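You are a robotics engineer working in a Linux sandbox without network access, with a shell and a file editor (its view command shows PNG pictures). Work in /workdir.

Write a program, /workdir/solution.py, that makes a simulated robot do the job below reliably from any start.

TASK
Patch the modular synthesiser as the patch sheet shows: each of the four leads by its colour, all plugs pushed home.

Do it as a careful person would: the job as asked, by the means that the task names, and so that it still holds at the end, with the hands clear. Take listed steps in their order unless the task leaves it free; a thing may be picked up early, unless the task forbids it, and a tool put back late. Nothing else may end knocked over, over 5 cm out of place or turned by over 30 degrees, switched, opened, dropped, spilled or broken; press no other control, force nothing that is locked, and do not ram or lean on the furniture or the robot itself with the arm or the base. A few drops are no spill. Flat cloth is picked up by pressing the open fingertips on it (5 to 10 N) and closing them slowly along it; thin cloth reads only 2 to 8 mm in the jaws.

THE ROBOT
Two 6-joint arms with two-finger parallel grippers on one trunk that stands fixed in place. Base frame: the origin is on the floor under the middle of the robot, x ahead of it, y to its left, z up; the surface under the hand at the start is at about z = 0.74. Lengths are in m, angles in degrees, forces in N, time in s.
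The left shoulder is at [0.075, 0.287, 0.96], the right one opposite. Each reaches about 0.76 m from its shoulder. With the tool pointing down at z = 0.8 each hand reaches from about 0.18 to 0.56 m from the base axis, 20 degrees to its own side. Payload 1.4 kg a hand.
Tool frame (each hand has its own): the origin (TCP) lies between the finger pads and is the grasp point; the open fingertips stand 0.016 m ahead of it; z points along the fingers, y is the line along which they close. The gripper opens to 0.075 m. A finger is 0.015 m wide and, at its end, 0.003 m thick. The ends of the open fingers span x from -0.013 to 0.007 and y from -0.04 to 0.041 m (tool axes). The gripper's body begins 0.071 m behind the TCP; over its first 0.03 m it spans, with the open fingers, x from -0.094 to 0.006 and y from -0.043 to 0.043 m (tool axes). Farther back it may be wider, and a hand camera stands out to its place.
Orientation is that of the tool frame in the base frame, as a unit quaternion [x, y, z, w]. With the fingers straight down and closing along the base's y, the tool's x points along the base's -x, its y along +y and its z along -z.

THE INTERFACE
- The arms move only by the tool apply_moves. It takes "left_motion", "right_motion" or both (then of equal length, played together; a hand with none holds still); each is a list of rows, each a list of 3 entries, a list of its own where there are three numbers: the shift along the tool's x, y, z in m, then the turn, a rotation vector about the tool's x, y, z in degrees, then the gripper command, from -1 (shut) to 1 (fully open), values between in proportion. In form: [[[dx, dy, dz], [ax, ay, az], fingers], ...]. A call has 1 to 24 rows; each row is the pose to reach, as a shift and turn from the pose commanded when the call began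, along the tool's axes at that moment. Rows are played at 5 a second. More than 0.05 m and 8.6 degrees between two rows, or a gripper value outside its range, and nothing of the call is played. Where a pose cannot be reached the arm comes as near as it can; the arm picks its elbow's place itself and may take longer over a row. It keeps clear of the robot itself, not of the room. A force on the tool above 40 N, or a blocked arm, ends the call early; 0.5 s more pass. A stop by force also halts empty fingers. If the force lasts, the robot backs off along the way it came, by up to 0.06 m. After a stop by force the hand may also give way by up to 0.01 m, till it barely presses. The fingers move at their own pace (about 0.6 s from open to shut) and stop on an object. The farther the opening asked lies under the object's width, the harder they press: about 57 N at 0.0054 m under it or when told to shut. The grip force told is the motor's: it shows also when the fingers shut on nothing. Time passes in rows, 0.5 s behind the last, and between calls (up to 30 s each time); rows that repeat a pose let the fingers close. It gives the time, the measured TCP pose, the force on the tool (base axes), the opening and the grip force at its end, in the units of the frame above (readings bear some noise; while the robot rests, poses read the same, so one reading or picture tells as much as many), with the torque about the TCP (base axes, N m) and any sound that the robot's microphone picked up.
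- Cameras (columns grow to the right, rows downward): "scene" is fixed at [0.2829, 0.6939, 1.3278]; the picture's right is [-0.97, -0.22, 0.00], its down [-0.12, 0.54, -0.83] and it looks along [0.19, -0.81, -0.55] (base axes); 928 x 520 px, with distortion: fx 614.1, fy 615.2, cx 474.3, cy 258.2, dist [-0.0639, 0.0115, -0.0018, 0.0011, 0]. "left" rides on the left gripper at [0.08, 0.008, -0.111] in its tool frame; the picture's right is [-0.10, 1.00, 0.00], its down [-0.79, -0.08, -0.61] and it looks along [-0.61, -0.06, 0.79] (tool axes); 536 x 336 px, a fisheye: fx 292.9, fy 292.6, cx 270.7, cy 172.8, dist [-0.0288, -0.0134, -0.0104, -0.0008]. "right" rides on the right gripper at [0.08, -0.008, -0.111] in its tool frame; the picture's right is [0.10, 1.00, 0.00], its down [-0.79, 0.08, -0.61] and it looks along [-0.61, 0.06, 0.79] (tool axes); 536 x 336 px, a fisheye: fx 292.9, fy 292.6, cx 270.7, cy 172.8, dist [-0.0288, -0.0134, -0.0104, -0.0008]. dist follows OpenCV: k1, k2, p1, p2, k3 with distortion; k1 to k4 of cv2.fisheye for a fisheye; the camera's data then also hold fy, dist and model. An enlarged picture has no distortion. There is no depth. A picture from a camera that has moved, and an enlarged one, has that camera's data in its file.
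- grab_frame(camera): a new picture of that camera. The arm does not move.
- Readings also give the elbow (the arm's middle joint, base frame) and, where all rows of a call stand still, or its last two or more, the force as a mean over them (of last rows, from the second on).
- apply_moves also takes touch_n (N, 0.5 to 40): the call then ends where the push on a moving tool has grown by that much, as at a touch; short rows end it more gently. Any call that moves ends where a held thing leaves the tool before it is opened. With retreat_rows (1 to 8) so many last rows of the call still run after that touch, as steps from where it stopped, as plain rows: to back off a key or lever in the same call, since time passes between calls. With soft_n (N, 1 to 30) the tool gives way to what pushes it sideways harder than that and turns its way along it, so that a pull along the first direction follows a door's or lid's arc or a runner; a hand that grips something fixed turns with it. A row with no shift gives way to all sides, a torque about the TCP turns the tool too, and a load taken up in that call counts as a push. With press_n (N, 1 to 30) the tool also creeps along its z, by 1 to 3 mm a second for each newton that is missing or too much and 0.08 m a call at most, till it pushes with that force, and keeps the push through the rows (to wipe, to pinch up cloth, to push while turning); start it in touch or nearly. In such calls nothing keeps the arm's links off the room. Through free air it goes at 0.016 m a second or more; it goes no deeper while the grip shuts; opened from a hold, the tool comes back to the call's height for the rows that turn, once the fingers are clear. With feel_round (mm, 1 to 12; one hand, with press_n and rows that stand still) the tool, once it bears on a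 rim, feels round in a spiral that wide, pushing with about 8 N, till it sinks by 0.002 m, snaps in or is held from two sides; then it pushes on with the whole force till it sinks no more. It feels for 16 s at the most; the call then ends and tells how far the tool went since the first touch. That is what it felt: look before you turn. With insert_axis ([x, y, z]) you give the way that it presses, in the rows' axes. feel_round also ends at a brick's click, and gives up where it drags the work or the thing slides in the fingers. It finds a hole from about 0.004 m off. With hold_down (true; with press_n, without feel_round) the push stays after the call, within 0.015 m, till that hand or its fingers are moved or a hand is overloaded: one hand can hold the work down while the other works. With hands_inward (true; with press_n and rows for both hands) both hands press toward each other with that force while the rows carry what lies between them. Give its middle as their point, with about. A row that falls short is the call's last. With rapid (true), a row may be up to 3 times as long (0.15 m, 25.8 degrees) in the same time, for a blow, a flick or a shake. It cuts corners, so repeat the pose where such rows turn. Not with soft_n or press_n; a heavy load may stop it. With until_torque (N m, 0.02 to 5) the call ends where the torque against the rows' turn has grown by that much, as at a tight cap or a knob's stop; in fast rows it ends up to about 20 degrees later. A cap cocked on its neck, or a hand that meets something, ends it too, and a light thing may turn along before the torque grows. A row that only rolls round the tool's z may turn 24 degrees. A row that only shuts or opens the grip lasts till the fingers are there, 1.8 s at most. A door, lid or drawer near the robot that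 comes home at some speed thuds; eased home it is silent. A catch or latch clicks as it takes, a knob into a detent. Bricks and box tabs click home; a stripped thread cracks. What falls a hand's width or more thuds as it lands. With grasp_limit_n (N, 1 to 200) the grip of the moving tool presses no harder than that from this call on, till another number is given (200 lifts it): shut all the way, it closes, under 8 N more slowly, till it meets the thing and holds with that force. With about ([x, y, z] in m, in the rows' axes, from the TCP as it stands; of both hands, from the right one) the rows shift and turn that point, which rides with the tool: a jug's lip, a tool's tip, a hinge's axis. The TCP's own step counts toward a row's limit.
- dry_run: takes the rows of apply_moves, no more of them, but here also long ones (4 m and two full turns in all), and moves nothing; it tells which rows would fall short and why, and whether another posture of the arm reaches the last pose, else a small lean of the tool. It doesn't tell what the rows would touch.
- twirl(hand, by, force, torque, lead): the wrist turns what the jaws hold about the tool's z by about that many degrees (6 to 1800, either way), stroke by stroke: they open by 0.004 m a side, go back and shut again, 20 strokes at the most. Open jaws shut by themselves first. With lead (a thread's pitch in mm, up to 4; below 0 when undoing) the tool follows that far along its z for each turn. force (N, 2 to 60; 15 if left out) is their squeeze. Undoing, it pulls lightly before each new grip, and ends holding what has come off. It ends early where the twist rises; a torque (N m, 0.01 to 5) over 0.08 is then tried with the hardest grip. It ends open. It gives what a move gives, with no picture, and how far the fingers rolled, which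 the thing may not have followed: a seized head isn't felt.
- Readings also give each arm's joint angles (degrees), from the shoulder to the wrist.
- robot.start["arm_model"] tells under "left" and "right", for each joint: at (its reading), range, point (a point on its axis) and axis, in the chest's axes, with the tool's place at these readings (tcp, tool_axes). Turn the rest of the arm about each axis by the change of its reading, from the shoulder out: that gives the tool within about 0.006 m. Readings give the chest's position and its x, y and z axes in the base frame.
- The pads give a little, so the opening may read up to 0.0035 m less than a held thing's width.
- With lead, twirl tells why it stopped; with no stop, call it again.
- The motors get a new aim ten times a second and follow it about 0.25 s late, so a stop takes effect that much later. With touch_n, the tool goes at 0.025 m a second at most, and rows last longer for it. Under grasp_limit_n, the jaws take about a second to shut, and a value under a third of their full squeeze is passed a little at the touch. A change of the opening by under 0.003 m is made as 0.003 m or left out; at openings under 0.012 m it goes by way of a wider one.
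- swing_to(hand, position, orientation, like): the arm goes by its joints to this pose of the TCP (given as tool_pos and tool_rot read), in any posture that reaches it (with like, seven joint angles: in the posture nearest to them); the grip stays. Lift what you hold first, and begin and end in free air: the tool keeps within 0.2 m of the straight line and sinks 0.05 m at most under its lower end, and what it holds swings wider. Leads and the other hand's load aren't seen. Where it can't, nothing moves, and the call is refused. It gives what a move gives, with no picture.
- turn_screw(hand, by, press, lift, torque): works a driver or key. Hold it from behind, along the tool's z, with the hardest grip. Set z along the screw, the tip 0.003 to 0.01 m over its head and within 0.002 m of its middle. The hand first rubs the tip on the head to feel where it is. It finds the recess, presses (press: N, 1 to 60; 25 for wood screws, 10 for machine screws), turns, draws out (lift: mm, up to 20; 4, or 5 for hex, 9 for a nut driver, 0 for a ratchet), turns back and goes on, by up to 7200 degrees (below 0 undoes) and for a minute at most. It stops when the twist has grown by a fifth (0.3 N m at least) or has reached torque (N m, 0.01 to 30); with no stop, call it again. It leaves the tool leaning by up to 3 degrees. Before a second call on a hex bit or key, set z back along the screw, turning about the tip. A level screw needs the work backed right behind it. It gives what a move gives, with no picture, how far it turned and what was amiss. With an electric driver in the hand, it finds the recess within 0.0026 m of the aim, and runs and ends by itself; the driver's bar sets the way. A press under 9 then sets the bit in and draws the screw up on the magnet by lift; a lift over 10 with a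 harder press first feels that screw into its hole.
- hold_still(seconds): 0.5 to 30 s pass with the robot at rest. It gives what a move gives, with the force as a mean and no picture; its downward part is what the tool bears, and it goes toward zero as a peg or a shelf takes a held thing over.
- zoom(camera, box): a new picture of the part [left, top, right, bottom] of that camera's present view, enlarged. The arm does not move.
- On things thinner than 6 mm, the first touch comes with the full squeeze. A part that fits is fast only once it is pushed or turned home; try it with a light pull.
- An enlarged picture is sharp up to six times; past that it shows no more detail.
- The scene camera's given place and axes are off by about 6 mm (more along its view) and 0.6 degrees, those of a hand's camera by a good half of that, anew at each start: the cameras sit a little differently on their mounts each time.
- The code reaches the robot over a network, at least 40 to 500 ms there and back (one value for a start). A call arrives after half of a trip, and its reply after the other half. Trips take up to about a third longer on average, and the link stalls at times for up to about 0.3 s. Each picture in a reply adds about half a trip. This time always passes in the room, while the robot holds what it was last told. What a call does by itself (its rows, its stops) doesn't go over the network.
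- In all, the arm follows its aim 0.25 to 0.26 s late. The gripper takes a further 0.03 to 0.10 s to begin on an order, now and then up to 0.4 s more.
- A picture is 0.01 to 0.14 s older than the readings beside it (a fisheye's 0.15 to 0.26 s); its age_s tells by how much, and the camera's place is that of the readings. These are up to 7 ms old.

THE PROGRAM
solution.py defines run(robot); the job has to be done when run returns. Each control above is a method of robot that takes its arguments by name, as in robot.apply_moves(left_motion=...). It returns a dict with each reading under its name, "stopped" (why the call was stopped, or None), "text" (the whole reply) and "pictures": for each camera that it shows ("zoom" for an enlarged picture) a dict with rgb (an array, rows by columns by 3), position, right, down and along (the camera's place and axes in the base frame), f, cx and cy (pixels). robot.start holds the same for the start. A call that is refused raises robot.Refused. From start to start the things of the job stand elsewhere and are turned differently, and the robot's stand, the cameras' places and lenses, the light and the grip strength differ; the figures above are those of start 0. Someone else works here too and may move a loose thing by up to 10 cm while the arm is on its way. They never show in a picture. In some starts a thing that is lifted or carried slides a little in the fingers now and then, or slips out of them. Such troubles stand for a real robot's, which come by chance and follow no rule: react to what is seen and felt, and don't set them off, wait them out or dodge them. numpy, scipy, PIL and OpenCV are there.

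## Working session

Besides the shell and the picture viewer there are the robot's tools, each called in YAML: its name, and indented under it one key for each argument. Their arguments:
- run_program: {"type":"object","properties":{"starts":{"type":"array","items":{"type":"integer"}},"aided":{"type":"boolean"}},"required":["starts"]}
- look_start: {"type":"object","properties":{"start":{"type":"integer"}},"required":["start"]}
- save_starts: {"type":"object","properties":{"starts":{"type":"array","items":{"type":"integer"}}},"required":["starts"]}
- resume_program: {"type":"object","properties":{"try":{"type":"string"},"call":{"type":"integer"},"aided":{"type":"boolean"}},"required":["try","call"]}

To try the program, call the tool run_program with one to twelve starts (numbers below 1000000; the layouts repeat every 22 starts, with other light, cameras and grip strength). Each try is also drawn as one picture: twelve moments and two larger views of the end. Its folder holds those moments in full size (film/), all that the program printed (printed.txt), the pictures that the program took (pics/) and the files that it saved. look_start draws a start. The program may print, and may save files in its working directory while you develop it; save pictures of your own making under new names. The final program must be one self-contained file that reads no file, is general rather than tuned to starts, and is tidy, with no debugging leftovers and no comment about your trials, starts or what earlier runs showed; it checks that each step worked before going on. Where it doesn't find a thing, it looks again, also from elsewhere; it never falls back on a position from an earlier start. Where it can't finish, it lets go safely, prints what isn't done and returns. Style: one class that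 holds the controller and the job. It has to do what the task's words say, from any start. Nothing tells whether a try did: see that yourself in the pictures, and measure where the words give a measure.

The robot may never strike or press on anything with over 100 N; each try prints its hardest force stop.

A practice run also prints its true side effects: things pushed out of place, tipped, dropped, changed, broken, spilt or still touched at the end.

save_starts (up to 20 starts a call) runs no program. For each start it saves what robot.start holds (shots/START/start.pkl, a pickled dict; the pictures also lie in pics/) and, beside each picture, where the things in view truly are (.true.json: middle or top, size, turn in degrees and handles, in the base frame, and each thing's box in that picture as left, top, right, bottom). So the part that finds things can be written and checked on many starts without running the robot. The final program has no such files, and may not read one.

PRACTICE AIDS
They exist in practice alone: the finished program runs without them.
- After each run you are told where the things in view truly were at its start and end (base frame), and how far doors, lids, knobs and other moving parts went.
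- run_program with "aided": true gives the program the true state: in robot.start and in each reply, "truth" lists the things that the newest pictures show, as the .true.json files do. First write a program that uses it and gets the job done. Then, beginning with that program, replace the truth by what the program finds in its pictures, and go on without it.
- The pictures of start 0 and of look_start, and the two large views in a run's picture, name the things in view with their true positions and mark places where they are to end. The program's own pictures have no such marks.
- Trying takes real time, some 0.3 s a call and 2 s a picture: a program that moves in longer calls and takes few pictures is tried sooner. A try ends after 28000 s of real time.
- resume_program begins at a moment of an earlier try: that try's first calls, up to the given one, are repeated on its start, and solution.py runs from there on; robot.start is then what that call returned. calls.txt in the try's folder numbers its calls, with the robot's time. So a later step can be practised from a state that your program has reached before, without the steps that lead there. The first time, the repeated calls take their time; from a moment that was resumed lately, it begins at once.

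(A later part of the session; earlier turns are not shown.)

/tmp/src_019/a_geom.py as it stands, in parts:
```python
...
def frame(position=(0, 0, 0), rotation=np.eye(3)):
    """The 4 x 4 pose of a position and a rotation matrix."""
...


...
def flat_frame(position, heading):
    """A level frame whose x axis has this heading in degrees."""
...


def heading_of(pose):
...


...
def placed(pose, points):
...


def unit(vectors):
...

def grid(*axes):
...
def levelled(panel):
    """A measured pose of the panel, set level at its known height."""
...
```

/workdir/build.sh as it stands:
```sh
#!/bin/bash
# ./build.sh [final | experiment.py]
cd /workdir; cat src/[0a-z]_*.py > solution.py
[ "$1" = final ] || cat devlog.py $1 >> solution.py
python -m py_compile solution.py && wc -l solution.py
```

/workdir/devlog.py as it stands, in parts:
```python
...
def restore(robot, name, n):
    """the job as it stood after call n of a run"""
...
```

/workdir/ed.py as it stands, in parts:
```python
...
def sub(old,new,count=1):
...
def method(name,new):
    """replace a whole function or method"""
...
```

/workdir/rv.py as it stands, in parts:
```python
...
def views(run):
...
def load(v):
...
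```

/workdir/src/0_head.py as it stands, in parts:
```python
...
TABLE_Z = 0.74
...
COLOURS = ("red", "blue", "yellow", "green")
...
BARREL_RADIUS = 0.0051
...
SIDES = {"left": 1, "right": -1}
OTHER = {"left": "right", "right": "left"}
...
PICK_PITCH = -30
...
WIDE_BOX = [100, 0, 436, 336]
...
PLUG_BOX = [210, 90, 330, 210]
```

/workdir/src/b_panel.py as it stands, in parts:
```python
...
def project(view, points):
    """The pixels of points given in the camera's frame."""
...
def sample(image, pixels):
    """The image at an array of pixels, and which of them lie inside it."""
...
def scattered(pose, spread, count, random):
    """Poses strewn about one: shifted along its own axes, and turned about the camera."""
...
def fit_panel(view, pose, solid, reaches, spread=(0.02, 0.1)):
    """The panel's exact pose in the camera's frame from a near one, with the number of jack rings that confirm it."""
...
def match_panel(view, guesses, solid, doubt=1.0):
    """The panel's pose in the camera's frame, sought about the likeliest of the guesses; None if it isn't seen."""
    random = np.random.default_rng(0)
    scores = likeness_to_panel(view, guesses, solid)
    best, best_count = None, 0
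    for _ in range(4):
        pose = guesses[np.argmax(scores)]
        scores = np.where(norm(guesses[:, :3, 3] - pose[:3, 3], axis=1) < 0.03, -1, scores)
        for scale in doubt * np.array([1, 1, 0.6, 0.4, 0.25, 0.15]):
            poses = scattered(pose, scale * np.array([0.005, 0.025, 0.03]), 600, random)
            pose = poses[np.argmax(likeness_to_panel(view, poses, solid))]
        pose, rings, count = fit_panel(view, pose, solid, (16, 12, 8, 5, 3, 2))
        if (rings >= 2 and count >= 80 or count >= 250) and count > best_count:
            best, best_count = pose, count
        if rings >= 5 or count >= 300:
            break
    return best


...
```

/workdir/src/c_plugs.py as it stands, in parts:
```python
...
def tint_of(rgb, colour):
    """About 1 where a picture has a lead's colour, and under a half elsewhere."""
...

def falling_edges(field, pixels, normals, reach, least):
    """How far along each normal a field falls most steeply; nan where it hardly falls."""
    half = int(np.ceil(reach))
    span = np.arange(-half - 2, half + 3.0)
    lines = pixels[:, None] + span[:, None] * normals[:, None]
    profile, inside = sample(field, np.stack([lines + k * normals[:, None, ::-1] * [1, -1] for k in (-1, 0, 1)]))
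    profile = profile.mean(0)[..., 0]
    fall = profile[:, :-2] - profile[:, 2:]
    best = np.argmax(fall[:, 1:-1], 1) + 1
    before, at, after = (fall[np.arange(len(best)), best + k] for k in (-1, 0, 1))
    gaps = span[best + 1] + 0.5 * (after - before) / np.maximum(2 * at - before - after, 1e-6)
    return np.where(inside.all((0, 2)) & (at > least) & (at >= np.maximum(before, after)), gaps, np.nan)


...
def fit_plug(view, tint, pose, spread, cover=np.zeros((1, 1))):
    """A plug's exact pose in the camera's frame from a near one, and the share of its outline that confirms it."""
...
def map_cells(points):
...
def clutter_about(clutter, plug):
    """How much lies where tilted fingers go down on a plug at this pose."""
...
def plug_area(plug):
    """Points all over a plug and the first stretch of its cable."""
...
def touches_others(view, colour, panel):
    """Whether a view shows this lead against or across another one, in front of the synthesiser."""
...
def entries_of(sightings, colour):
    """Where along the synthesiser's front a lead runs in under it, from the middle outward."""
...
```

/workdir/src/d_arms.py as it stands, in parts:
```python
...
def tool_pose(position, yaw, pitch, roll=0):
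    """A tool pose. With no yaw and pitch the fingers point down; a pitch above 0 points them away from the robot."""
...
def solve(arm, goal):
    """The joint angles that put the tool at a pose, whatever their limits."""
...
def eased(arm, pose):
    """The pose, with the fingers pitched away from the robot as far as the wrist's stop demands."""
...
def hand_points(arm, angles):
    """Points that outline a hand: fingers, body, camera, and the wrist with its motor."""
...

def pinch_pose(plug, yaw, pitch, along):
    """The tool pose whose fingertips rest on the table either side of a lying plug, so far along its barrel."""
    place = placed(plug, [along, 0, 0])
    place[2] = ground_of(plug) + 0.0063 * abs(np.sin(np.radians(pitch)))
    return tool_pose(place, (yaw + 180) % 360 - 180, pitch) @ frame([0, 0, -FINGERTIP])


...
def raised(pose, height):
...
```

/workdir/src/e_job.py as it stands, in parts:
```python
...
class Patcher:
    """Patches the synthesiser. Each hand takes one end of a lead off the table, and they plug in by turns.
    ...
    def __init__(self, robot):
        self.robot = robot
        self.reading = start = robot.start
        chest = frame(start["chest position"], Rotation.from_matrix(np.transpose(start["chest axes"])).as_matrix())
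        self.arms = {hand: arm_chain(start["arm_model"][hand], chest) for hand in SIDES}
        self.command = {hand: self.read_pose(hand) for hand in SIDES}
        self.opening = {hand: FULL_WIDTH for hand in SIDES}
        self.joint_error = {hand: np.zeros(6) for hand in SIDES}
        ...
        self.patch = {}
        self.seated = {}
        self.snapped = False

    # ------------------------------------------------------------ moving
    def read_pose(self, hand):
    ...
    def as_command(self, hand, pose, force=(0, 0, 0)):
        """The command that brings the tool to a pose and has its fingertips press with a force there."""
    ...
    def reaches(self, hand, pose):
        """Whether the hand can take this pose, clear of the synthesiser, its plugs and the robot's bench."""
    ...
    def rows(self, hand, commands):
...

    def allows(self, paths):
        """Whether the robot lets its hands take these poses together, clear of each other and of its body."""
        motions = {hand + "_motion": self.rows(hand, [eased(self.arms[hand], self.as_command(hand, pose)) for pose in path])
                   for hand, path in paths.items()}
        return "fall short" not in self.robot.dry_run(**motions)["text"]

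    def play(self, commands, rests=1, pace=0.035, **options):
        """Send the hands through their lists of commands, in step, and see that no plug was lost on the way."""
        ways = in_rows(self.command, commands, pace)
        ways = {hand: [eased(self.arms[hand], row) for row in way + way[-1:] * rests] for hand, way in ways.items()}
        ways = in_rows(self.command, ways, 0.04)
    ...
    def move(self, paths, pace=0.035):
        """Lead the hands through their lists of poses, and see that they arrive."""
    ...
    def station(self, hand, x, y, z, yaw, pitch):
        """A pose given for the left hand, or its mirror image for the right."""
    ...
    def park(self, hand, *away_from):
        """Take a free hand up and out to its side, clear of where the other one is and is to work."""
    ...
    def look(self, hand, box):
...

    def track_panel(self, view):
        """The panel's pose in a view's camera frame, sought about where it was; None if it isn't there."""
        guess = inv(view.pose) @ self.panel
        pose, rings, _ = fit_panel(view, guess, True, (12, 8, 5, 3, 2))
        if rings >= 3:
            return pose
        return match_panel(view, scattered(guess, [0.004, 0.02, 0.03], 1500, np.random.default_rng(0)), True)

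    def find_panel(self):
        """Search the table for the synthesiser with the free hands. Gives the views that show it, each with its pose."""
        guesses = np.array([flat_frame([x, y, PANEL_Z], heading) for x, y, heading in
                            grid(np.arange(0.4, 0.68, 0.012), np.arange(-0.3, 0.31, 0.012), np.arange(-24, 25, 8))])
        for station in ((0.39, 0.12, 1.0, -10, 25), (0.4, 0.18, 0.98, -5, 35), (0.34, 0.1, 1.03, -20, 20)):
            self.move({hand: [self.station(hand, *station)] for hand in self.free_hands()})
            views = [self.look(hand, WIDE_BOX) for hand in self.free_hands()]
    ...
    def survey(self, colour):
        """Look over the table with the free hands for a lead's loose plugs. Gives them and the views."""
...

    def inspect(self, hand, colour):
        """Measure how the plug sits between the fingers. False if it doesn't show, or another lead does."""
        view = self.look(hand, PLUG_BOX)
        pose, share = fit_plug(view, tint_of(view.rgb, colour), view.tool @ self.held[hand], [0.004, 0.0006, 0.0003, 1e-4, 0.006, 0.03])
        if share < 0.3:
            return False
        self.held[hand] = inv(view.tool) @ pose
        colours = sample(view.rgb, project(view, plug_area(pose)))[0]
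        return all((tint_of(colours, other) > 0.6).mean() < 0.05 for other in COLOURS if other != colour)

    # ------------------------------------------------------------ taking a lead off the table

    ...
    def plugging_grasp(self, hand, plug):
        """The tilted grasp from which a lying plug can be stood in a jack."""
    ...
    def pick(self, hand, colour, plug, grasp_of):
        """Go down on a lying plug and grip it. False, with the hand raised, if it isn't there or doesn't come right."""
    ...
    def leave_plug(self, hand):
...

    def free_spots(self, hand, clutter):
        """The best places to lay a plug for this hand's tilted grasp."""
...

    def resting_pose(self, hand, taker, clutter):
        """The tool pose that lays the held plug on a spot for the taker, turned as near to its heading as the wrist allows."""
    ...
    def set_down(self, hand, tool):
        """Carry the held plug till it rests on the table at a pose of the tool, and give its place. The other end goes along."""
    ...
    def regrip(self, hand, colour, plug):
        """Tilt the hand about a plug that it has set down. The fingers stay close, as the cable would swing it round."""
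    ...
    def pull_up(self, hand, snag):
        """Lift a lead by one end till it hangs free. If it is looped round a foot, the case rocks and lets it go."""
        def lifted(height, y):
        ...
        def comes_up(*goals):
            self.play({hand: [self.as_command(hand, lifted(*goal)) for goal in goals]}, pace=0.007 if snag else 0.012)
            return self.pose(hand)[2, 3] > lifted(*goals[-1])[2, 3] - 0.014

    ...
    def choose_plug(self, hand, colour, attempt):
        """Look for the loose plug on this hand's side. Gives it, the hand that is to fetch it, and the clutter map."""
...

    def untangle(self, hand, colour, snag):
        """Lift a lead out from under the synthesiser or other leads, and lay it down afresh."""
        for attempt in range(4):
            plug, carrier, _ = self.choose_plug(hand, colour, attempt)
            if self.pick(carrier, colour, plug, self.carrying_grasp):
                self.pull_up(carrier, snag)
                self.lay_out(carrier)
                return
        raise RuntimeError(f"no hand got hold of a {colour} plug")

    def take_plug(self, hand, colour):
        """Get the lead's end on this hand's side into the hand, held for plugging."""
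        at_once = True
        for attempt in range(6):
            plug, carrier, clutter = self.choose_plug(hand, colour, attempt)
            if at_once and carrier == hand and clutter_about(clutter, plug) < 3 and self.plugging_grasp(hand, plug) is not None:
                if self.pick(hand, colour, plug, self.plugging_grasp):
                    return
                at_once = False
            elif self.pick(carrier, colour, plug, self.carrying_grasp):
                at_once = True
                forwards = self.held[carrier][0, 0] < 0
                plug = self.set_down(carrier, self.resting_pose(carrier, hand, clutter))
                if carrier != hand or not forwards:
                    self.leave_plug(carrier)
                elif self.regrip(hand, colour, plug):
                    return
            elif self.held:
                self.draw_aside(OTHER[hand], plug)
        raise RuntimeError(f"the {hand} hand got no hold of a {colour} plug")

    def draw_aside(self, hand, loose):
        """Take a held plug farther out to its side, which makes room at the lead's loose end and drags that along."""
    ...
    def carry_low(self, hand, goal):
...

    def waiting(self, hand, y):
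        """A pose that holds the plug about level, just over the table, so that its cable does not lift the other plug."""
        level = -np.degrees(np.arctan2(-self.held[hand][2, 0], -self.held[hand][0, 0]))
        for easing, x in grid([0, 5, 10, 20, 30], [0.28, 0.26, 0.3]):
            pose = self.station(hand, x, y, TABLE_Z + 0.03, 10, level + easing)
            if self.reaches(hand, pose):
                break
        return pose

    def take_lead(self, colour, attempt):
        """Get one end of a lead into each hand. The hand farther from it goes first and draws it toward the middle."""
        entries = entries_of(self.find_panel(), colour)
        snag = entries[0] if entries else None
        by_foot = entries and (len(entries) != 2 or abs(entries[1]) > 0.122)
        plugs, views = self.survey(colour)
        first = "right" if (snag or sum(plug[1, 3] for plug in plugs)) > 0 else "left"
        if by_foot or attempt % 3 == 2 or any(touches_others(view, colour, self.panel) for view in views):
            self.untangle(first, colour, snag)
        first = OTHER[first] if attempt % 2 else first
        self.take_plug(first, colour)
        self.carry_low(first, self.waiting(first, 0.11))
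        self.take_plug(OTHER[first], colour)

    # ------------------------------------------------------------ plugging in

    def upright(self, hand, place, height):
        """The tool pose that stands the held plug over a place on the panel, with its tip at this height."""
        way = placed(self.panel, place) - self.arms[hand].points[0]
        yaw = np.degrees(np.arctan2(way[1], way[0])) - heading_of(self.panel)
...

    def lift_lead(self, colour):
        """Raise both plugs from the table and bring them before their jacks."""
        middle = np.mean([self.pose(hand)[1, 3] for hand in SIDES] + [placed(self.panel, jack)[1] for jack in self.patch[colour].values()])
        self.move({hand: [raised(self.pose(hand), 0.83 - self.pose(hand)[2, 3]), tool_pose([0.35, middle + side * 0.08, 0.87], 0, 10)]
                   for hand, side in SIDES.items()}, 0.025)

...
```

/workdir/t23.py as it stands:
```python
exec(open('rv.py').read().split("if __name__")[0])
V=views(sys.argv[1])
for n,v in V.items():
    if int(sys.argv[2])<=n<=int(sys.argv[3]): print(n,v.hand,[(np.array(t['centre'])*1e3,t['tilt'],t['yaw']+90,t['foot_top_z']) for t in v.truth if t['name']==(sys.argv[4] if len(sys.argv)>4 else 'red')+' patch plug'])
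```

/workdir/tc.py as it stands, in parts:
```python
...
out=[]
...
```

View /workdir/view/m.png

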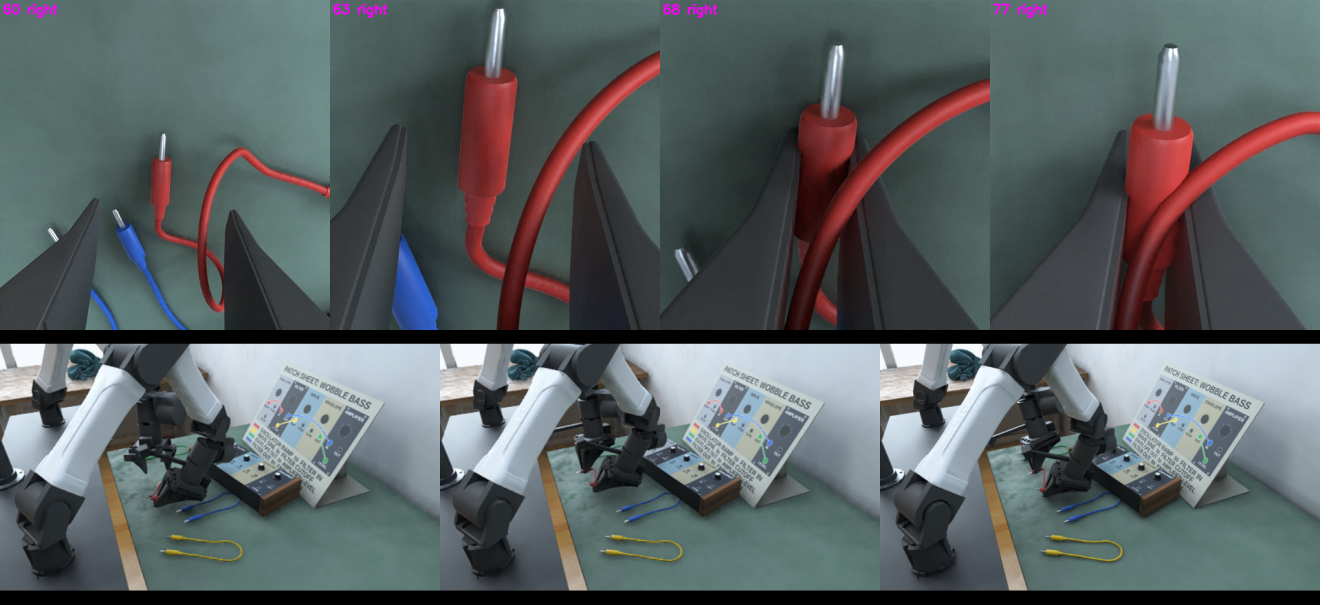

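```bash
cd /workdir && cat > x4.py <<'E'

def experiment(robot):
    j = restore(robot, "024_start111", 47)
    def shot():
        m = robot.zoom(camera="scene", box=[200, 0, 720, 520]); 
        print([(np.round(np.array(t['centre'])*1e3).tolist(), t['tilt'], t['yaw']+90) for t in _S.truth if t['name']=='red patch plug'])
    j.move({"right": [j.station("right", 0.3, 0.0, TABLE_Z+0.38, 0, 40)]}, 0.015)
    j.move({"left": [tool_pose([0.25, 0.3, 0.95], -75, 70)]})
    for k in range(3):
        j.look("left", WIDE_BOX); shot()
    j.move({"right": [j.station("right", 0.3, 0.0, TABLE_Z+0.38, 0, 0)]}, 0.015)
    j.look("left", WIDE_BOX); shot()
    j.move({"right": [j.station("right", 0.36, 0.0, TABLE_Z+0.38, 0, 60)]}, 0.015)
    j.look("left", WIDE_BOX); shot()
E
./build.sh x4.py
```

```text
1522 solution.py
```

resume_program:
  try: "024_start111"
  call: 47
  aided: true

```text
start 111: the program ran to its end; ended at 93 s after 16 calls; force stops 0; side effects: ms red lead b is still touched; picture: runs/025_start111/film.png
truly, at the start (base frame, m): red synthesiser lead middle [0.458, 0.053, 0.743]; red patch plug middle [0.364, 0.055, 0.745], turned -78.0 degrees; red patch plug middle [0.374, 0.012, 0.745], turned -78.0 degrees; yellow synthesiser lead middle [0.352, -0.289, 0.743]; yellow patch plug middle [0.286, -0.221, 0.745], turned -122.0 degrees; yellow patch plug middle [0.263, -0.259, 0.745], turned -122.0 degrees; green synthesiser lead middle [0.399, 0.166, 0.743]; green patch plug middle [0.311, 0.199, 0.745], turned -97.0 degrees; green patch plug middle [0.306, 0.155, 0.745], turned -97.0 degrees; blue synthesiser lead middle [0.432, -0.147, 0.743]; blue patch plug middle [0.339, -0.134, 0.745], turned -85.0 degrees; blue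 patch plug middle [0.343, -0.178, 0.745], turned -85.0 degrees; amplifier knob middle [0.567, -0.176, 0.805], turned to 0.0 degrees (shut -135.0, open 135.0); envelope knob middle [0.56, -0.117, 0.805], turned to 0.0 degrees (shut -135.0, open 135.0); oscillator knob middle [0.54, 0.062, 0.805], turned to 0.0 degrees (shut -135.0, open 135.0); filter knob middle [0.547, 0.003, 0.805], turned to 0.0 degrees (shut -135.0, open 135.0)
truly, at the end (base frame, m): red synthesiser lead middle [0.41, -0.025, 0.997]; red patch plug middle [0.412, -0.003, 0.851], turned 131.0 degrees; red patch plug middle [0.361, 0.004, 1.107], turned -98.0 degrees; yellow synthesiser lead middle [0.352, -0.289, 0.743]; yellow patch plug middle [0.286, -0.221, 0.745], turned -122.0 degrees; yellow patch plug middle [0.263, -0.259, 0.745], turned -122.0 degrees; green synthesiser lead middle [0.401, 0.173, 0.743]; green patch plug middle [0.311, 0.199, 0.745], turned -94.0 degrees; green patch plug middle [0.309, 0.156, 0.745], turned -93.0 degrees; blue synthesiser lead middle [0.432, -0.147, 0.743]; blue patch plug middle [0.339, -0.134, 0.745], turned -85.0 degrees; blue patch plug middle [0.343, -0.178, 0.745], turned -85.0 degrees; oscillator knob middle [0.524, 0.053, 0.805], turned to 0.0 degrees (shut -135.0, open 135.0); filter knob middle [0.537, -0.005, 0.805], turned to 0.0 degrees (shut -135.0, open 135.0); wave knob middle [0.551, -0.063, 0.805], turned to 0.0 degrees (shut -135.0, open 135.0); modular synthesiser middle [0.53, -0.068, 0.77], turned -77.0 degrees
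truly, parts that move: amplifier knob turns from -135 (shut) to 135 (open) degrees: 0 at the start, 0 to 0 on the way, 0 at the end; envelope knob turns from -135 (shut) to 135 (open) degrees: 0 at the start, 0 to 0 on the way, 0 at the end; oscillator knob turns from -135 (shut) to 135 (open) degrees: 0 at the start, 0 to 0 on the way, 0 at the end; filter knob turns from -135 (shut) to 135 (open) degrees: 0 at the start, 0 to 0 on the way, 0 at the end; wave knob turns from -135 (shut) to 135 (open) degrees: 0 at the start, 0 to 0 on the way, 0 at the end
[([346.0, -4.0, 841.0], 23, 221.0), ([300.0, 1.0, 1107.0], 86, -2.0)]
[([346.0, -4.0, 841.0], 23, 221.0), ([300.0, 1.0, 1107.0], 86, -2.0)]
[([346.0, -4.0, 841.0], 23, 221.0), ([300.0, 1.0, 1107.0], 86, -2.0)]
[([348.0, -5.0, 841.0], 22, 220.0), ([300.0, 2.0, 1107.0], 86, -3.0)]
[([408.0, -3.0, 851.0], 25, 221.0), ([361.0, 4.0, 1107.0], 68, -8.0)]
calls 63 real 114
```

```bash
cd /workdir && ls runs/025_start111/pics | tail -12; python - <<'E'
import cv2,glob,numpy as np
fs=sorted(glob.glob('/workdir/runs/025_start111/pics/*zoom.png'),key=lambda f:int(f.split('/')[-1].split('_')[0]))[-10:]
ims=[cv2.resize(cv2.imread(f),(420,420),interpolation=cv2.INTER_AREA) for f in fs]
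cv2.imwrite('/workdir/view/m.png',np.vstack([np.hstack([ims[0],ims[6],ims[8]]),np.hstack([ims[1],ims[7],ims[9]])]))
E
```

```text
070_zoom.json
070_zoom.png
071_zoom.json
071_zoom.png
073_zoom.json
073_zoom.png
075_zoom.json
075_zoom.png
077_zoom.json
077_zoom.png
078_zoom.json
078_zoom.png
```

View /workdir/view/m.png

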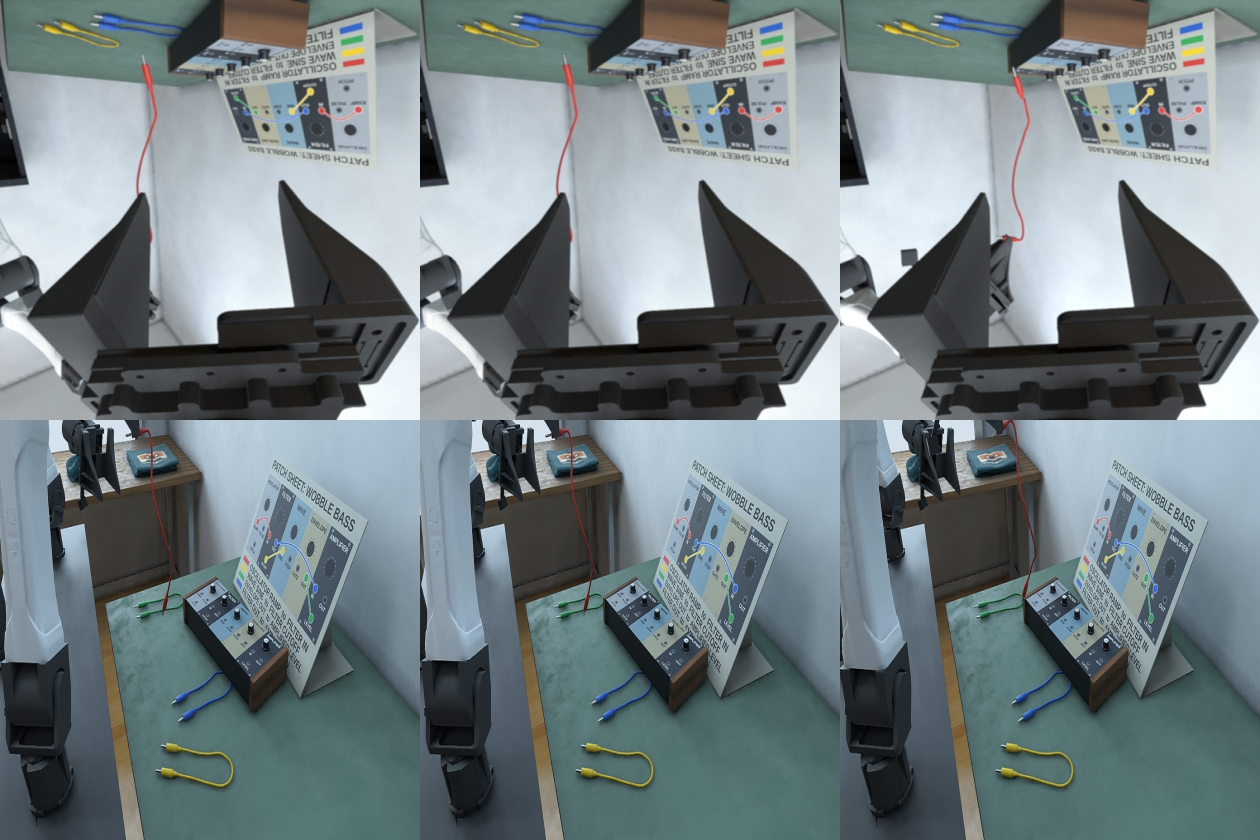

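```bash
cd /workdir && PYTHONPATH=. python - <<'E'
from ed import *
sub('''def pinch_pose(''','''def gap_between(points, others):
    """How far apart two sets of points are at least, where a plane parts them; 0 where none does."""
    ways = unit(grid(*[[-1, -0.4, 0, 0.4, 1]] * 3))
    return ((points @ ways.T).min(0) - (others @ ways.T).max(0)).max()


def pinch_pose(''')
E
./build.sh; cat tv.py; cat > t35.py <<'E'
exec(open('rv.py').read().split("if __name__")[0])
for d in sorted(glob.glob('runs/024*')):
    S=pickle.load(open(d+'/states.pkl','rb')); L=open(d+'/trace.txt').read().split('\n'); out=[]
    for i,l in enumerate(L):
        if '> shut_on' in l:
            n=int(l.split()[0]); s=pickle.loads(S[n]); h=l.split()[3]
            if OTHER[h] in s['held']:
                P={k:hand_points(s['arms'][k],solve(s['arms'][k],s['command'][k])+s['joint_error'][k]) for k in SIDES}
                out.append('%d:%.0f'%(n,1e3*gap_between(P['left'],P['right'])))
    print(d[-3:],*out)
E
python t35.py; python tc.py 024_start117 66 32 | cut -c1-200
```

```text
1514 solution.py
import pickle,glob,time,sys
exec(''.join(open(f).read() for f in sorted(glob.glob('/workdir/src/[0a-e]*.py'))))
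np.set_printoptions(suppress=True,linewidth=200,precision=3)
def mkview(pic,state=None,hand=None):
    v=SimpleNamespace(rgb=pic['rgb'].astype(np.float32),f=pic['f'],centre=np.array([pic['cx'],pic['cy']]))
    R=Rotation.from_matrix(np.array([pic['right'],pic['down'],pic['along']]).T).as_matrix()
    v.pose=frame(pic['position'],R)
    if hand in('left','right'):
        v.T=frame(state[hand+'_tool_pos'],Rotation.from_quat(state[hand+'_tool_rot']).as_matrix())
        v.tool=inv(v.pose)@v.T
        v.clear=hand_mask(v,state[hand+'_width'])
    else: v.clear=np.ones(v.rgb.shape[:2],np.float32)
    return v
SY={5:(0.565,0.130,-3.0),6:(0.548,0.047,4.2),19:(0.523,-0.122,-3.0),14:(0.521,-0.0725,-1.4)}
101 88:36 99:99 225:48 236:97 380:0 389:70 528:0 537:49
102 97:11 108:99 327:0 336:57 369:0 378:57 507:0 516:58 649:0 658:61
106
107 88:70 99:86
108 92:29 102:77 283:4 292:57 310:0 319:56 436:0 445:59 567:0 576:60 599:0 608:58
111 95:0
112 78:20 88:79 308:21 317:48 331:0 340:47 423:39 553:0 562:59
114 82:39 92:79 217:5 227:79 242:5 251:59 360:0 369:58 540:0 549:55
117
118 62:0 71:58 250:0 259:60 369:13 378:58 491:0 500:57
66 2 l [310.2 278.5 971.4] [1.3 -3.6 -1.8] F[0.4 -0.6 0.4] w74.9 g0
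67 23 r [301.4 -88.8 770.7] [-14.6 -5.8 -1.6] F[0.2 -0.2 -0.7] w8.8 g51
68 4 r [301.4 -90.6 757.1] [-15 -5.9 -1.5] F[0 0.4 2.4] w9.1 g51
68 < set_down <[289.9 -79.7 744.4] h-15>
68 > regrip right red <[289.9 -79.7 744.4] h-15>
70 2 r [301.6 -89.8 756.9] [-15.3 -6.2 -1.2] F[-0.5 0.7 1.7] w13.3 g0
71 5 r [305.1 -89.9 763.2] [-15.5 -31.2 -1.2] F[-1.8 -0.9 0.7] w13.3 g0
72 2 r [305.2 -90.1 762.4] [-15.6 -31.8 -1.3] F[-0.9 -1.1 2.8] w13.0 g0
72 > shut_on right red <[289.9 -79.7 744.4] h-15>
73 4 r [305.3 -89.1 762.3] [-15.6 -32 -1] F[0.2 0.2 2.4] w9.1 g51
74 inspect True [24.6 0.1 28.5] axis 30.6 -0.4
74 < shut_on True
74 < regrip True
74 > carry_low right <[280 -110 770] h170>
75 6 r [276.5 -112.7 774.1] [-10.2 -32 -0.8] F[-0.7 -0.1 0.2] w9.1 g51
75 > take_plug left red
75 > survey red
76 6 l [325.5 113.7 1004] [1.4 -1.3 -1.8] F[-3.2 2 -1.9] w74.9 g0
77 < survey [[<[300.6 -59.6 745.1] h-68>],[_]]
77 > pick left red <[300.6 -59.6 745.1] h-68> carrying_grasp
78 dry left short: row 1, 2, 3 (row 1: ARM; short by 0.103 m and 26.0 
79 dry left short: row 1, 2, 3 (row 1: ARM; short by 0.079 m and 21.0 
80 dry left short: row 2, 3 (row 2: ARM; short by 0.012 m and 0.0 degr
82 16 l [304.4 -82 826.7] [-66.6 41.4 -3.6] F[-3.2 7.6 9.4] w59.8 g0
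83 3 l [304.2 -87.1 823.3] [-66.4 42.2 -4.7] F[-4.4 11.2 16.9] w60.1 g1
83 ! pick RuntimeError('the left hand did not get where it was sent')
83 ! take_plug RuntimeError('the left hand did not get where it was sent')
83 ! take_lead RuntimeError('the left hand did not get where it was sent')
83 > lay_down
84 10 l [324.7 -94.9 893.9] [-64.5 44.9 -2.5] F[-2.2 13 16.4] w59.5 g0 r [323.8 -130.9 837.7] [0.8 -23.1 2.1] F[0.7 -13.8 -17.4] w9.1 g51
85 5 l [320 -95.6 903.8] [-64.6 46.5 -3.3] F[-0.9 14.5 20.3] w59.8 g0 r [318.6 -131.3 854.8] [-1.5 -23.2 1.5] F[5.6 -14.1 -20.5] w9.1 g51 ['right OOR: row 3 (row 3: joint 4 at its end (1 is at the sho
85 ! lay_down RuntimeError('the left hand did not get where it was sent')
```

```bash
cd /workdir && cat > /tmp/p.py <<'E'
from ed import *
sub("if (rings >= 2 and count >= 80 or count >= 250) and count > best_count:", "if (rings >= 3 or count >= 250) and count > best_count:")
method("track_panel", '''
    def track_panel(self, view):
        """The panel's pose in a view's camera frame, sought about where it was; None if it isn't there."""
        guess = inv(view.pose) @ levelled(self.panel)
        fits = []
        for shift in grid([0], [0, -0.005, 0.005], [0, -0.004, 0.004, -0.008, 0.008]):
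            fits.append(fit_panel(view, guess @ frame(shift), True, (12, 8, 5, 3, 2)))
            if fits[-1][1] >= 5:
                break
        pose, rings, _ = max(fits, key=lambda fit: fit[2])
        if rings >= 3:
            return pose
        return match_panel(view, scattered(guess, [0.004, 0.02, 0.03], 1500, np.random.default_rng(0)), True)
''')
method("allows", '''
    def allows(self, paths):
        """Whether the hands can take these poses together, clear of each other and of the robot's body."""
        outlines = [[hand_points(arm, solve(arm, pose)) for pose in paths.get(hand, [self.pose(hand)])] for hand, arm in self.arms.items()]
        if min(map(gap_between, *np.broadcast_arrays(*outlines))) < 0.005:
            return False
        motions = {hand + "_motion": self.rows(hand, [eased(self.arms[hand], self.as_command(hand, pose)) for pose in path])
                   for hand, path in paths.items()}
        return "fall short" not in self.robot.dry_run(**motions)["text"]
''')
method("move", '''
    def send(self, paths, pace=0.035):
        """Lead the hands through their lists of poses, as far as they get."""
        self.play({hand: [self.as_command(hand, pose) for pose in path] for hand, path in paths.items()}, pace=pace)

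    def move(self, paths, pace=0.035):
        """Lead the hands through their lists of poses, and see that they arrive."""
        for limit in (0.008, 0.02):
            self.send(paths, pace)
            paths = {hand: path[-1:] for hand, path in paths.items() if norm(self.pose(hand)[:3, 3] - path[-1][:3, 3]) > limit}
            if not paths:
                return
            self.command.update({hand: self.read_pose(hand) for hand in paths})
        raise RuntimeError(f"the {min(paths)} hand did not get where it was sent")
''')
sub("self.play({hand: [self.as_command(hand, lifted(*goal)) for goal in goals]}, pace=0.007 if snag else 0.012)",
    "self.send({hand: [lifted(*goal) for goal in goals]}, 0.007 if snag else 0.012)")
method("lay_out", '''
    def lay_out(self, hand, clutter):
        """Lower a hanging lead into a straight line across the others, so that it takes no twist and lands its plugs in the open."""
        def crowding(place):
            ends = np.array([[place[0], SIDES[hand] * (place[1] - back), 0] for back in (0, 0.27)])
            return crowd[map_cells(ends)].sum() + 0.5 * norm(place - [0.3, 0.14])

        crowd = ndimage.gaussian_filter(clutter, 5)
        x, y = min(grid(np.arange(0.27, 0.35, 0.01), np.arange(0.09, 0.21, 0.01)), key=crowding)
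        yaw = -60 if self.held[hand][0, 0] < 0 else 30
        self.park(OTHER[hand], SIDES[hand] * (y - 0.27))
        self.send({hand: [self.station(hand, x, y - back, TABLE_Z + height, yaw, pitch) for back, height, pitch in (
            (0.25, 0.37, 45), (0.25, 0.31, 35), (0.14, 0.26, 25), (0.06, 0.17, 20), (0.01, 0.09, 20), (0, 0.038, 20))]}, 0.015)
        del self.held[hand]
        self.leave_plug(hand)
''')
method("untangle", '''
    def untangle(self, hand, colour, snag):
        """Lift a lead out from under the synthesiser or other leads, and lay it down afresh."""
        for attempt in range(4):
            plug, carrier, clutter = self.choose_plug(hand, colour, attempt)
            if self.pick(carrier, colour, plug, self.carrying_grasp):
                self.pull_up(carrier, snag)
                self.lay_out(carrier, clutter)
                self.find_panel()
                return
        raise RuntimeError(f"no hand got hold of a {colour} plug")
''')
E
PYTHONPATH=. python /tmp/p.py && cat > t36.py <<'E'
exec(open('rv.py').read().split("if __name__")[0])
S=pickle.load(open('runs/024_start111/states.pkl','rb'))
j=Patcher.__new__(Patcher); vars(j).update(pickle.loads(S[47]))
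for hand in SIDES:
  for yaw in (-60,30):
    for x,y in ((0.27,0.09),(0.34,0.09),(0.27,0.2),(0.34,0.2)):
        r=''
        for back,height,pitch in ((0.25, 0.37, 45), (0.25, 0.31, 35), (0.14, 0.26, 25), (0.06, 0.17, 20), (0.01, 0.09, 20), (0, 0.038, 20)):
            p=j.station(hand,x,y-back,TABLE_Z+height,yaw,pitch); a=solve(j.arms[hand],p); r+='.' if j.reaches(hand,p) else 'X%s'%np.degrees(a).round(0)
        print(hand,yaw,x,y,r)
print(np.degrees(j.arms['left'].limits))
# own cable over the fingers
for d in sorted(glob.glob('runs/024*')):
    run=d.split('/')[1]; V=views(run); L=open(d+'/trace.txt').read().split('\n'); out=[]
    for i,l in enumerate(L):
        if ' inspect ' in l and int(l.split()[0]) in V and 'shut_on' in L[i+1]:
            v=load(V[int(l.split()[0])])
            faces=grid([0.006],[-0.01,-0.008,0.008,0.01],np.linspace(-0.02,0.005,26))
            c=sample(v.rgb,project(v,placed(v.tool,faces)))[0]
            sh=max((tint_of(c,k)>0.6).mean() for k in COLOURS); del v.rgb
            if sh>0: out.append('%d:%.2f'%(v.n,sh))
    print(run,*out)
E
python t36.py
```

```text
left -60 0.27 0.09 ......
left -60 0.34 0.09 X[58. 49. 10. 76. 89. -1.]X[58. 58.  4. 83. 89. -1.]....
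left -60 0.27 0.2 ......
left -60 0.34 0.2 ......
left 30 0.27 0.09 X[ 75.  57.   9. 128. 133. 110.]X[ 72.  58.  12. 118. 124. 104.]X[ 63.  34.  55.  92. 115.  94.]..X[ 48.  21. 129.  25. 110.  77.]
left 30 0.34 0.09 X[ 68.  61.   0. 125. 134. 100.]X[ 65.  64.   2. 117. 125.  96.]X[ 55.  46.  34.  97. 115.  85.]...
left 30 0.27 0.2 X[ 71.  47.  15. 129. 134. 105.]X[ 67.  45.  25. 115. 125.  99.]...X[ 29.   8. 148.  13. 107.  57.]
left 30 0.34 0.2 X[ 62.  54.   4. 125. 135.  93.]X[ 59.  55.   8. 116. 125.  89.]....
right -60 0.27 0.09 ......
right -60 0.34 0.09 X[58. 46. 16. 73. 89. -1.]X[59. 45. 31. 69. 89. -1.]....
right -60 0.27 0.2 ......
right -60 0.34 0.2 ......
right 30 0.27 0.09 X[ 75.  65.  -7. 136. 133. 110.]X[ 72.  65.  -3. 126. 124. 104.]X[ 63.  34.  55.  92. 115.  94.]..X[ 48.  21. 129.  25. 110.  77.]
right 30 0.34 0.09 X[ 68.  43.  39. 105. 134. 100.]X[ 65.  72. -14. 125. 125.  96.]X[ 55.  46.  34.  97. 115.  85.]...
right 30 0.27 0.2 X[ 71.  56.  -2. 137. 134. 105.]X[ 67.  46.  24. 115. 125.  99.]...X[ 29.   8. 148.  13. 107.  57.]
right 30 0.34 0.2 X[ 62.  63. -15. 134. 135.  93.]X[ 59.  64.  -9. 125. 125.  89.]....
[[-148.  -88.    2.  -88.    2. -118.]
 [ 173.  118.  175.   88.  178.  118.]]
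024_start101
024_start102
024_start106
024_start107
024_start108
024_start111 68:0.08 77:0.12
024_start112 41:0.04 310:0.01
024_start114 41:0.04
024_start117
024_start118
```

```bash
cd /workdir && cat > /tmp/p.py <<'E'
from ed import *
method("lay_out", '''
    def lay_out(self, hand, clutter):
        """Lower a hanging lead into a straight line across the others, so that it takes no twist and lands its plugs in the open."""
        def crowding(place):
            ends = np.array([[place[0], SIDES[hand] * (place[1] - back), 0] for back in (0, 0.27)])
            return crowd[map_cells(ends)].sum() + 0.5 * norm(place - [0.3, 0.14])

        crowd = ndimage.gaussian_filter(clutter, 5)
        x, y = min(grid(np.arange(0.27, 0.335, 0.01), np.arange(0.09, 0.205, 0.01)), key=crowding)
        self.park(OTHER[hand], SIDES[hand] * (y - 0.27))
        self.send({hand: [self.station(hand, x - 0.08 * back, y - back, TABLE_Z + height, -60, pitch) for back, height, pitch in (
            (0.25, 0.37, 55), (0.25, 0.31, 45), (0.14, 0.26, 30), (0.06, 0.17, 20), (0.01, 0.09, 20), (0, 0.038, 20))]}, 0.015)
        del self.held[hand]
        self.leave_plug(hand)
''')
method("inspect", '''
    def inspect(self, hand, colour):
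        """Measure how the plug sits between the fingers. False if it doesn't show, or a cable is caught with it."""
        view = self.look(hand, PLUG_BOX)
        pose, share = fit_plug(view, tint_of(view.rgb, colour), view.tool @ self.held[hand], [0.004, 0.0006, 0.0003, 1e-4, 0.006, 0.03])
        if share < 0.3:
            return False
        self.held[hand] = inv(view.tool) @ pose
        fingers = placed(view.tool, grid([0.006], [-0.01, -0.008, 0.008, 0.01], np.linspace(-0.02, 0.005, 26)))
        return all(tinted_share(view, fingers if lead == colour else plug_area(pose), lead) < 0.05 for lead in COLOURS)
''')
sub('''def falling_edges(''','''def tinted_share(view, points, colour):
    """The share of some points in the camera's frame at which the picture has a lead's colour."""
    return (tint_of(sample(view.rgb, project(view, points))[0], colour) > 0.6).mean()


def falling_edges(''')
sub('''        self.seated = {}
''','''        self.seated = {}
        self.anchor = None
''')
method("free_spots", '''
    def home_spot(self, hand):
        """Where a hand best takes up its plug. If the lead's other end is plugged in, that has to be within the lead's reach."""
        if self.anchor is None:
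            return 0.26, 0.08
        x, y, _ = placed(self.panel, self.anchor)
        return x - 0.21, SIDES[hand] * y + 0.05

    def free_spots(self, hand, clutter):
        """The best places to lay a plug for this hand's tilted grasp."""
        changes = grid(np.arange(-0.03, 0.135, 0.01), np.arange(-0.08, 0.125, 0.02), [-15, 0, 15])
        spots = [flat_frame([x, SIDES[hand] * y, TABLE_Z + BARREL_RADIUS], SIDES[hand] * heading)
                 for x, y, heading in changes + [*self.home_spot(hand), 15]]
        costs = [0.5 * clutter_about(clutter, spot) for spot in spots] + ((changes / [0.04, 0.07, 20]) ** 2).sum(1)
        fit = (spots[index] for index in np.argsort(costs)
               if all(self.reaches(hand, raised(pinch_pose(spots[index], heading_of(spots[index]), PICK_PITCH, along), height))
                      for along, height in ((0, 0), (0.018, 0), (0.018, 0.03))))
        return list(islice(fit, 12))
''')
method("waiting", '''
    def waiting(self, hand, y):
        """A pose that holds the plug about level, just over the table, so that its cable does not lift the other plug."""
        level = -np.degrees(np.arctan2(-self.held[hand][2, 0], -self.held[hand][0, 0]))
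        for easing, ahead in grid([0, 5, 10, 20, 30], [0.02, 0, 0.04]):
            pose = self.station(hand, self.home_spot(hand)[0] + ahead, y, TABLE_Z + 0.03, 10, level + easing)
            if self.reaches(hand, pose):
                break
        return pose
''')
method("take_plug", '''
    def take_plug(self, hand, colour):
        """Get the lead's end on this hand's side into the hand, held for plugging."""
        at_once = True
        for attempt in range(7):
            plug, carrier, clutter = self.choose_plug(hand, colour, attempt)
            if at_once and carrier == hand and clutter_about(clutter, plug) < 3 and self.plugging_grasp(hand, plug) is not None:
                if self.pick(hand, colour, plug, self.plugging_grasp):
                    return
                at_once = False
            elif self.pick(carrier, colour, plug, self.carrying_grasp):
                at_once = True
                forwards = self.held[carrier][0, 0] < 0
                plug = self.set_down(carrier, self.resting_pose(carrier, hand, clutter))
                if carrier != hand or not forwards:
                    self.leave_plug(carrier)
                elif self.regrip(hand, colour, plug):
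                    return
            elif self.held:
                self.draw_aside(OTHER[hand], plug)
        raise RuntimeError(f"the {hand} hand got no hold of a {colour} plug")
''')
method("take_lead", '''
    def take_lead(self, colour, attempt):
        """Get each loose end of a lead into its hand. The hand farther from the lead goes first and draws it toward the middle."""
        entries = entries_of(self.find_panel(), colour)
        for hand in SIDES:
            if (colour, OTHER[hand]) in self.seated:
                self.take_plug(hand, colour)
                return
        snag = entries[0] if entries else None
        by_foot = entries and (len(entries) != 2 or abs(entries[1]) > 0.122)
        plugs, views = self.survey(colour)
        first = "right" if (snag or sum(plug[1, 3] for plug in plugs)) > 0 else "left"
        if by_foot or attempt % 2 or any(touches_others(view, colour, self.panel) for view in views):
            self.untangle(first, colour, snag)
        first = OTHER[first] if attempt in (2, 3) else first
        self.take_plug(first, colour)
        self.carry_low(first, self.waiting(first, 0.11))
        self.take_plug(OTHER[first], colour)
''')
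method("lift_lead", '''
    def lift_lead(self, colour):
        """Raise the held plugs from the table and bring them before their jacks."""
        ends = [self.pose(hand) @ frame([0, 0, 0]) for hand in self.held]
''')
E
grep -n "def lift_lead" -A8 src/e_job.py | head -12; grep -h "< gap_under" runs/024*/trace.txt | awk '{printf "%s ", $4}'
```

```text
571:    def lift_lead(self, colour):
572-        """Raise both plugs from the table and bring them before their jacks."""
573-        middle = np.mean([self.pose(hand)[1, 3] for hand in SIDES] + [placed(self.panel, jack)[1] for jack in self.patch[colour].values()])
574-        self.move({hand: [raised(self.pose(hand), 0.83 - self.pose(hand)[2, 3]), tool_pose([0.35, middle + side * 0.08, 0.87], 0, 10)]
575-                   for hand, side in SIDES.items()}, 0.025)
576-
577-    def approach(self, hand, jack):
578-        """Bring a plug before its jack and sight the panel from there. The other hand keeps beside it, or out of the way."""
579-        other = OTHER[hand]
-0.0001 0.0001 0.0000 -0.0001 -0.0001 0.0001 0.0000 -0.0000 0.0000 -0.0000 -0.0001 -0.0001 -0.0002 0.0004 -0.0001 0.0000 -0.0000 -0.0000 -0.0001 -0.0000 -0.0001 -0.0002 0.0002 -0.0001 0.0003 0.0000 -0.0000 -0.0001 -0.0003 -0.0002 0.0002 0.0001 0.0000 -0.0001 0.0001 -0.0002 0.0020 -0.0000 0.0001 -0.0001 -0.0000 -0.0001 -0.0000 -0.0002 0.0000 -0.0002 -0.0000 
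```

```bash
cd /workdir && grep -B3 "< gap_under 0.0020" runs/024*/trace.txt | cut -c1-200; r=$(grep -l "< gap_under 0.0020" runs/024*/trace.txt | cut -d/ -f2); n=$(grep -h "< gap_under 0.0020" runs/024*/trace.txt | awk '{print $1}'); python rv.py $r 1 500 $n; python t23.py $r $n $n green;  python t23.py $r $n $n yellow
```

```text
runs/024_start114/trace.txt-478      mv t633 r0.9 3 l [449.5 144.5 878.8] [-15.6  58.4  -3.7] F[ 0.7  0.5 -0.8] w50.1 g0  ['stops so far: 1']
runs/024_start114/trace.txt-478    > gap_under left yellow [-45.  60.   0.]
runs/024_start114/trace.txt-479     sight True <[553.7  46.2 798.3] h-0> 
runs/024_start114/trace.txt:479    < gap_under 0.0020
[479]
479 left [(array([321., 242., 745.]), 90, 2.0, [0.74, 0.751]), (array([322., 199., 745.]), 90, 3.0, [0.74, 0.751])]
479 left [(array([512., 126., 808.]), 1, -27.0, [0.784, 0.832]), (array([547.,  83., 808.]), 0, 5.0, [0.784, 0.832])]
```

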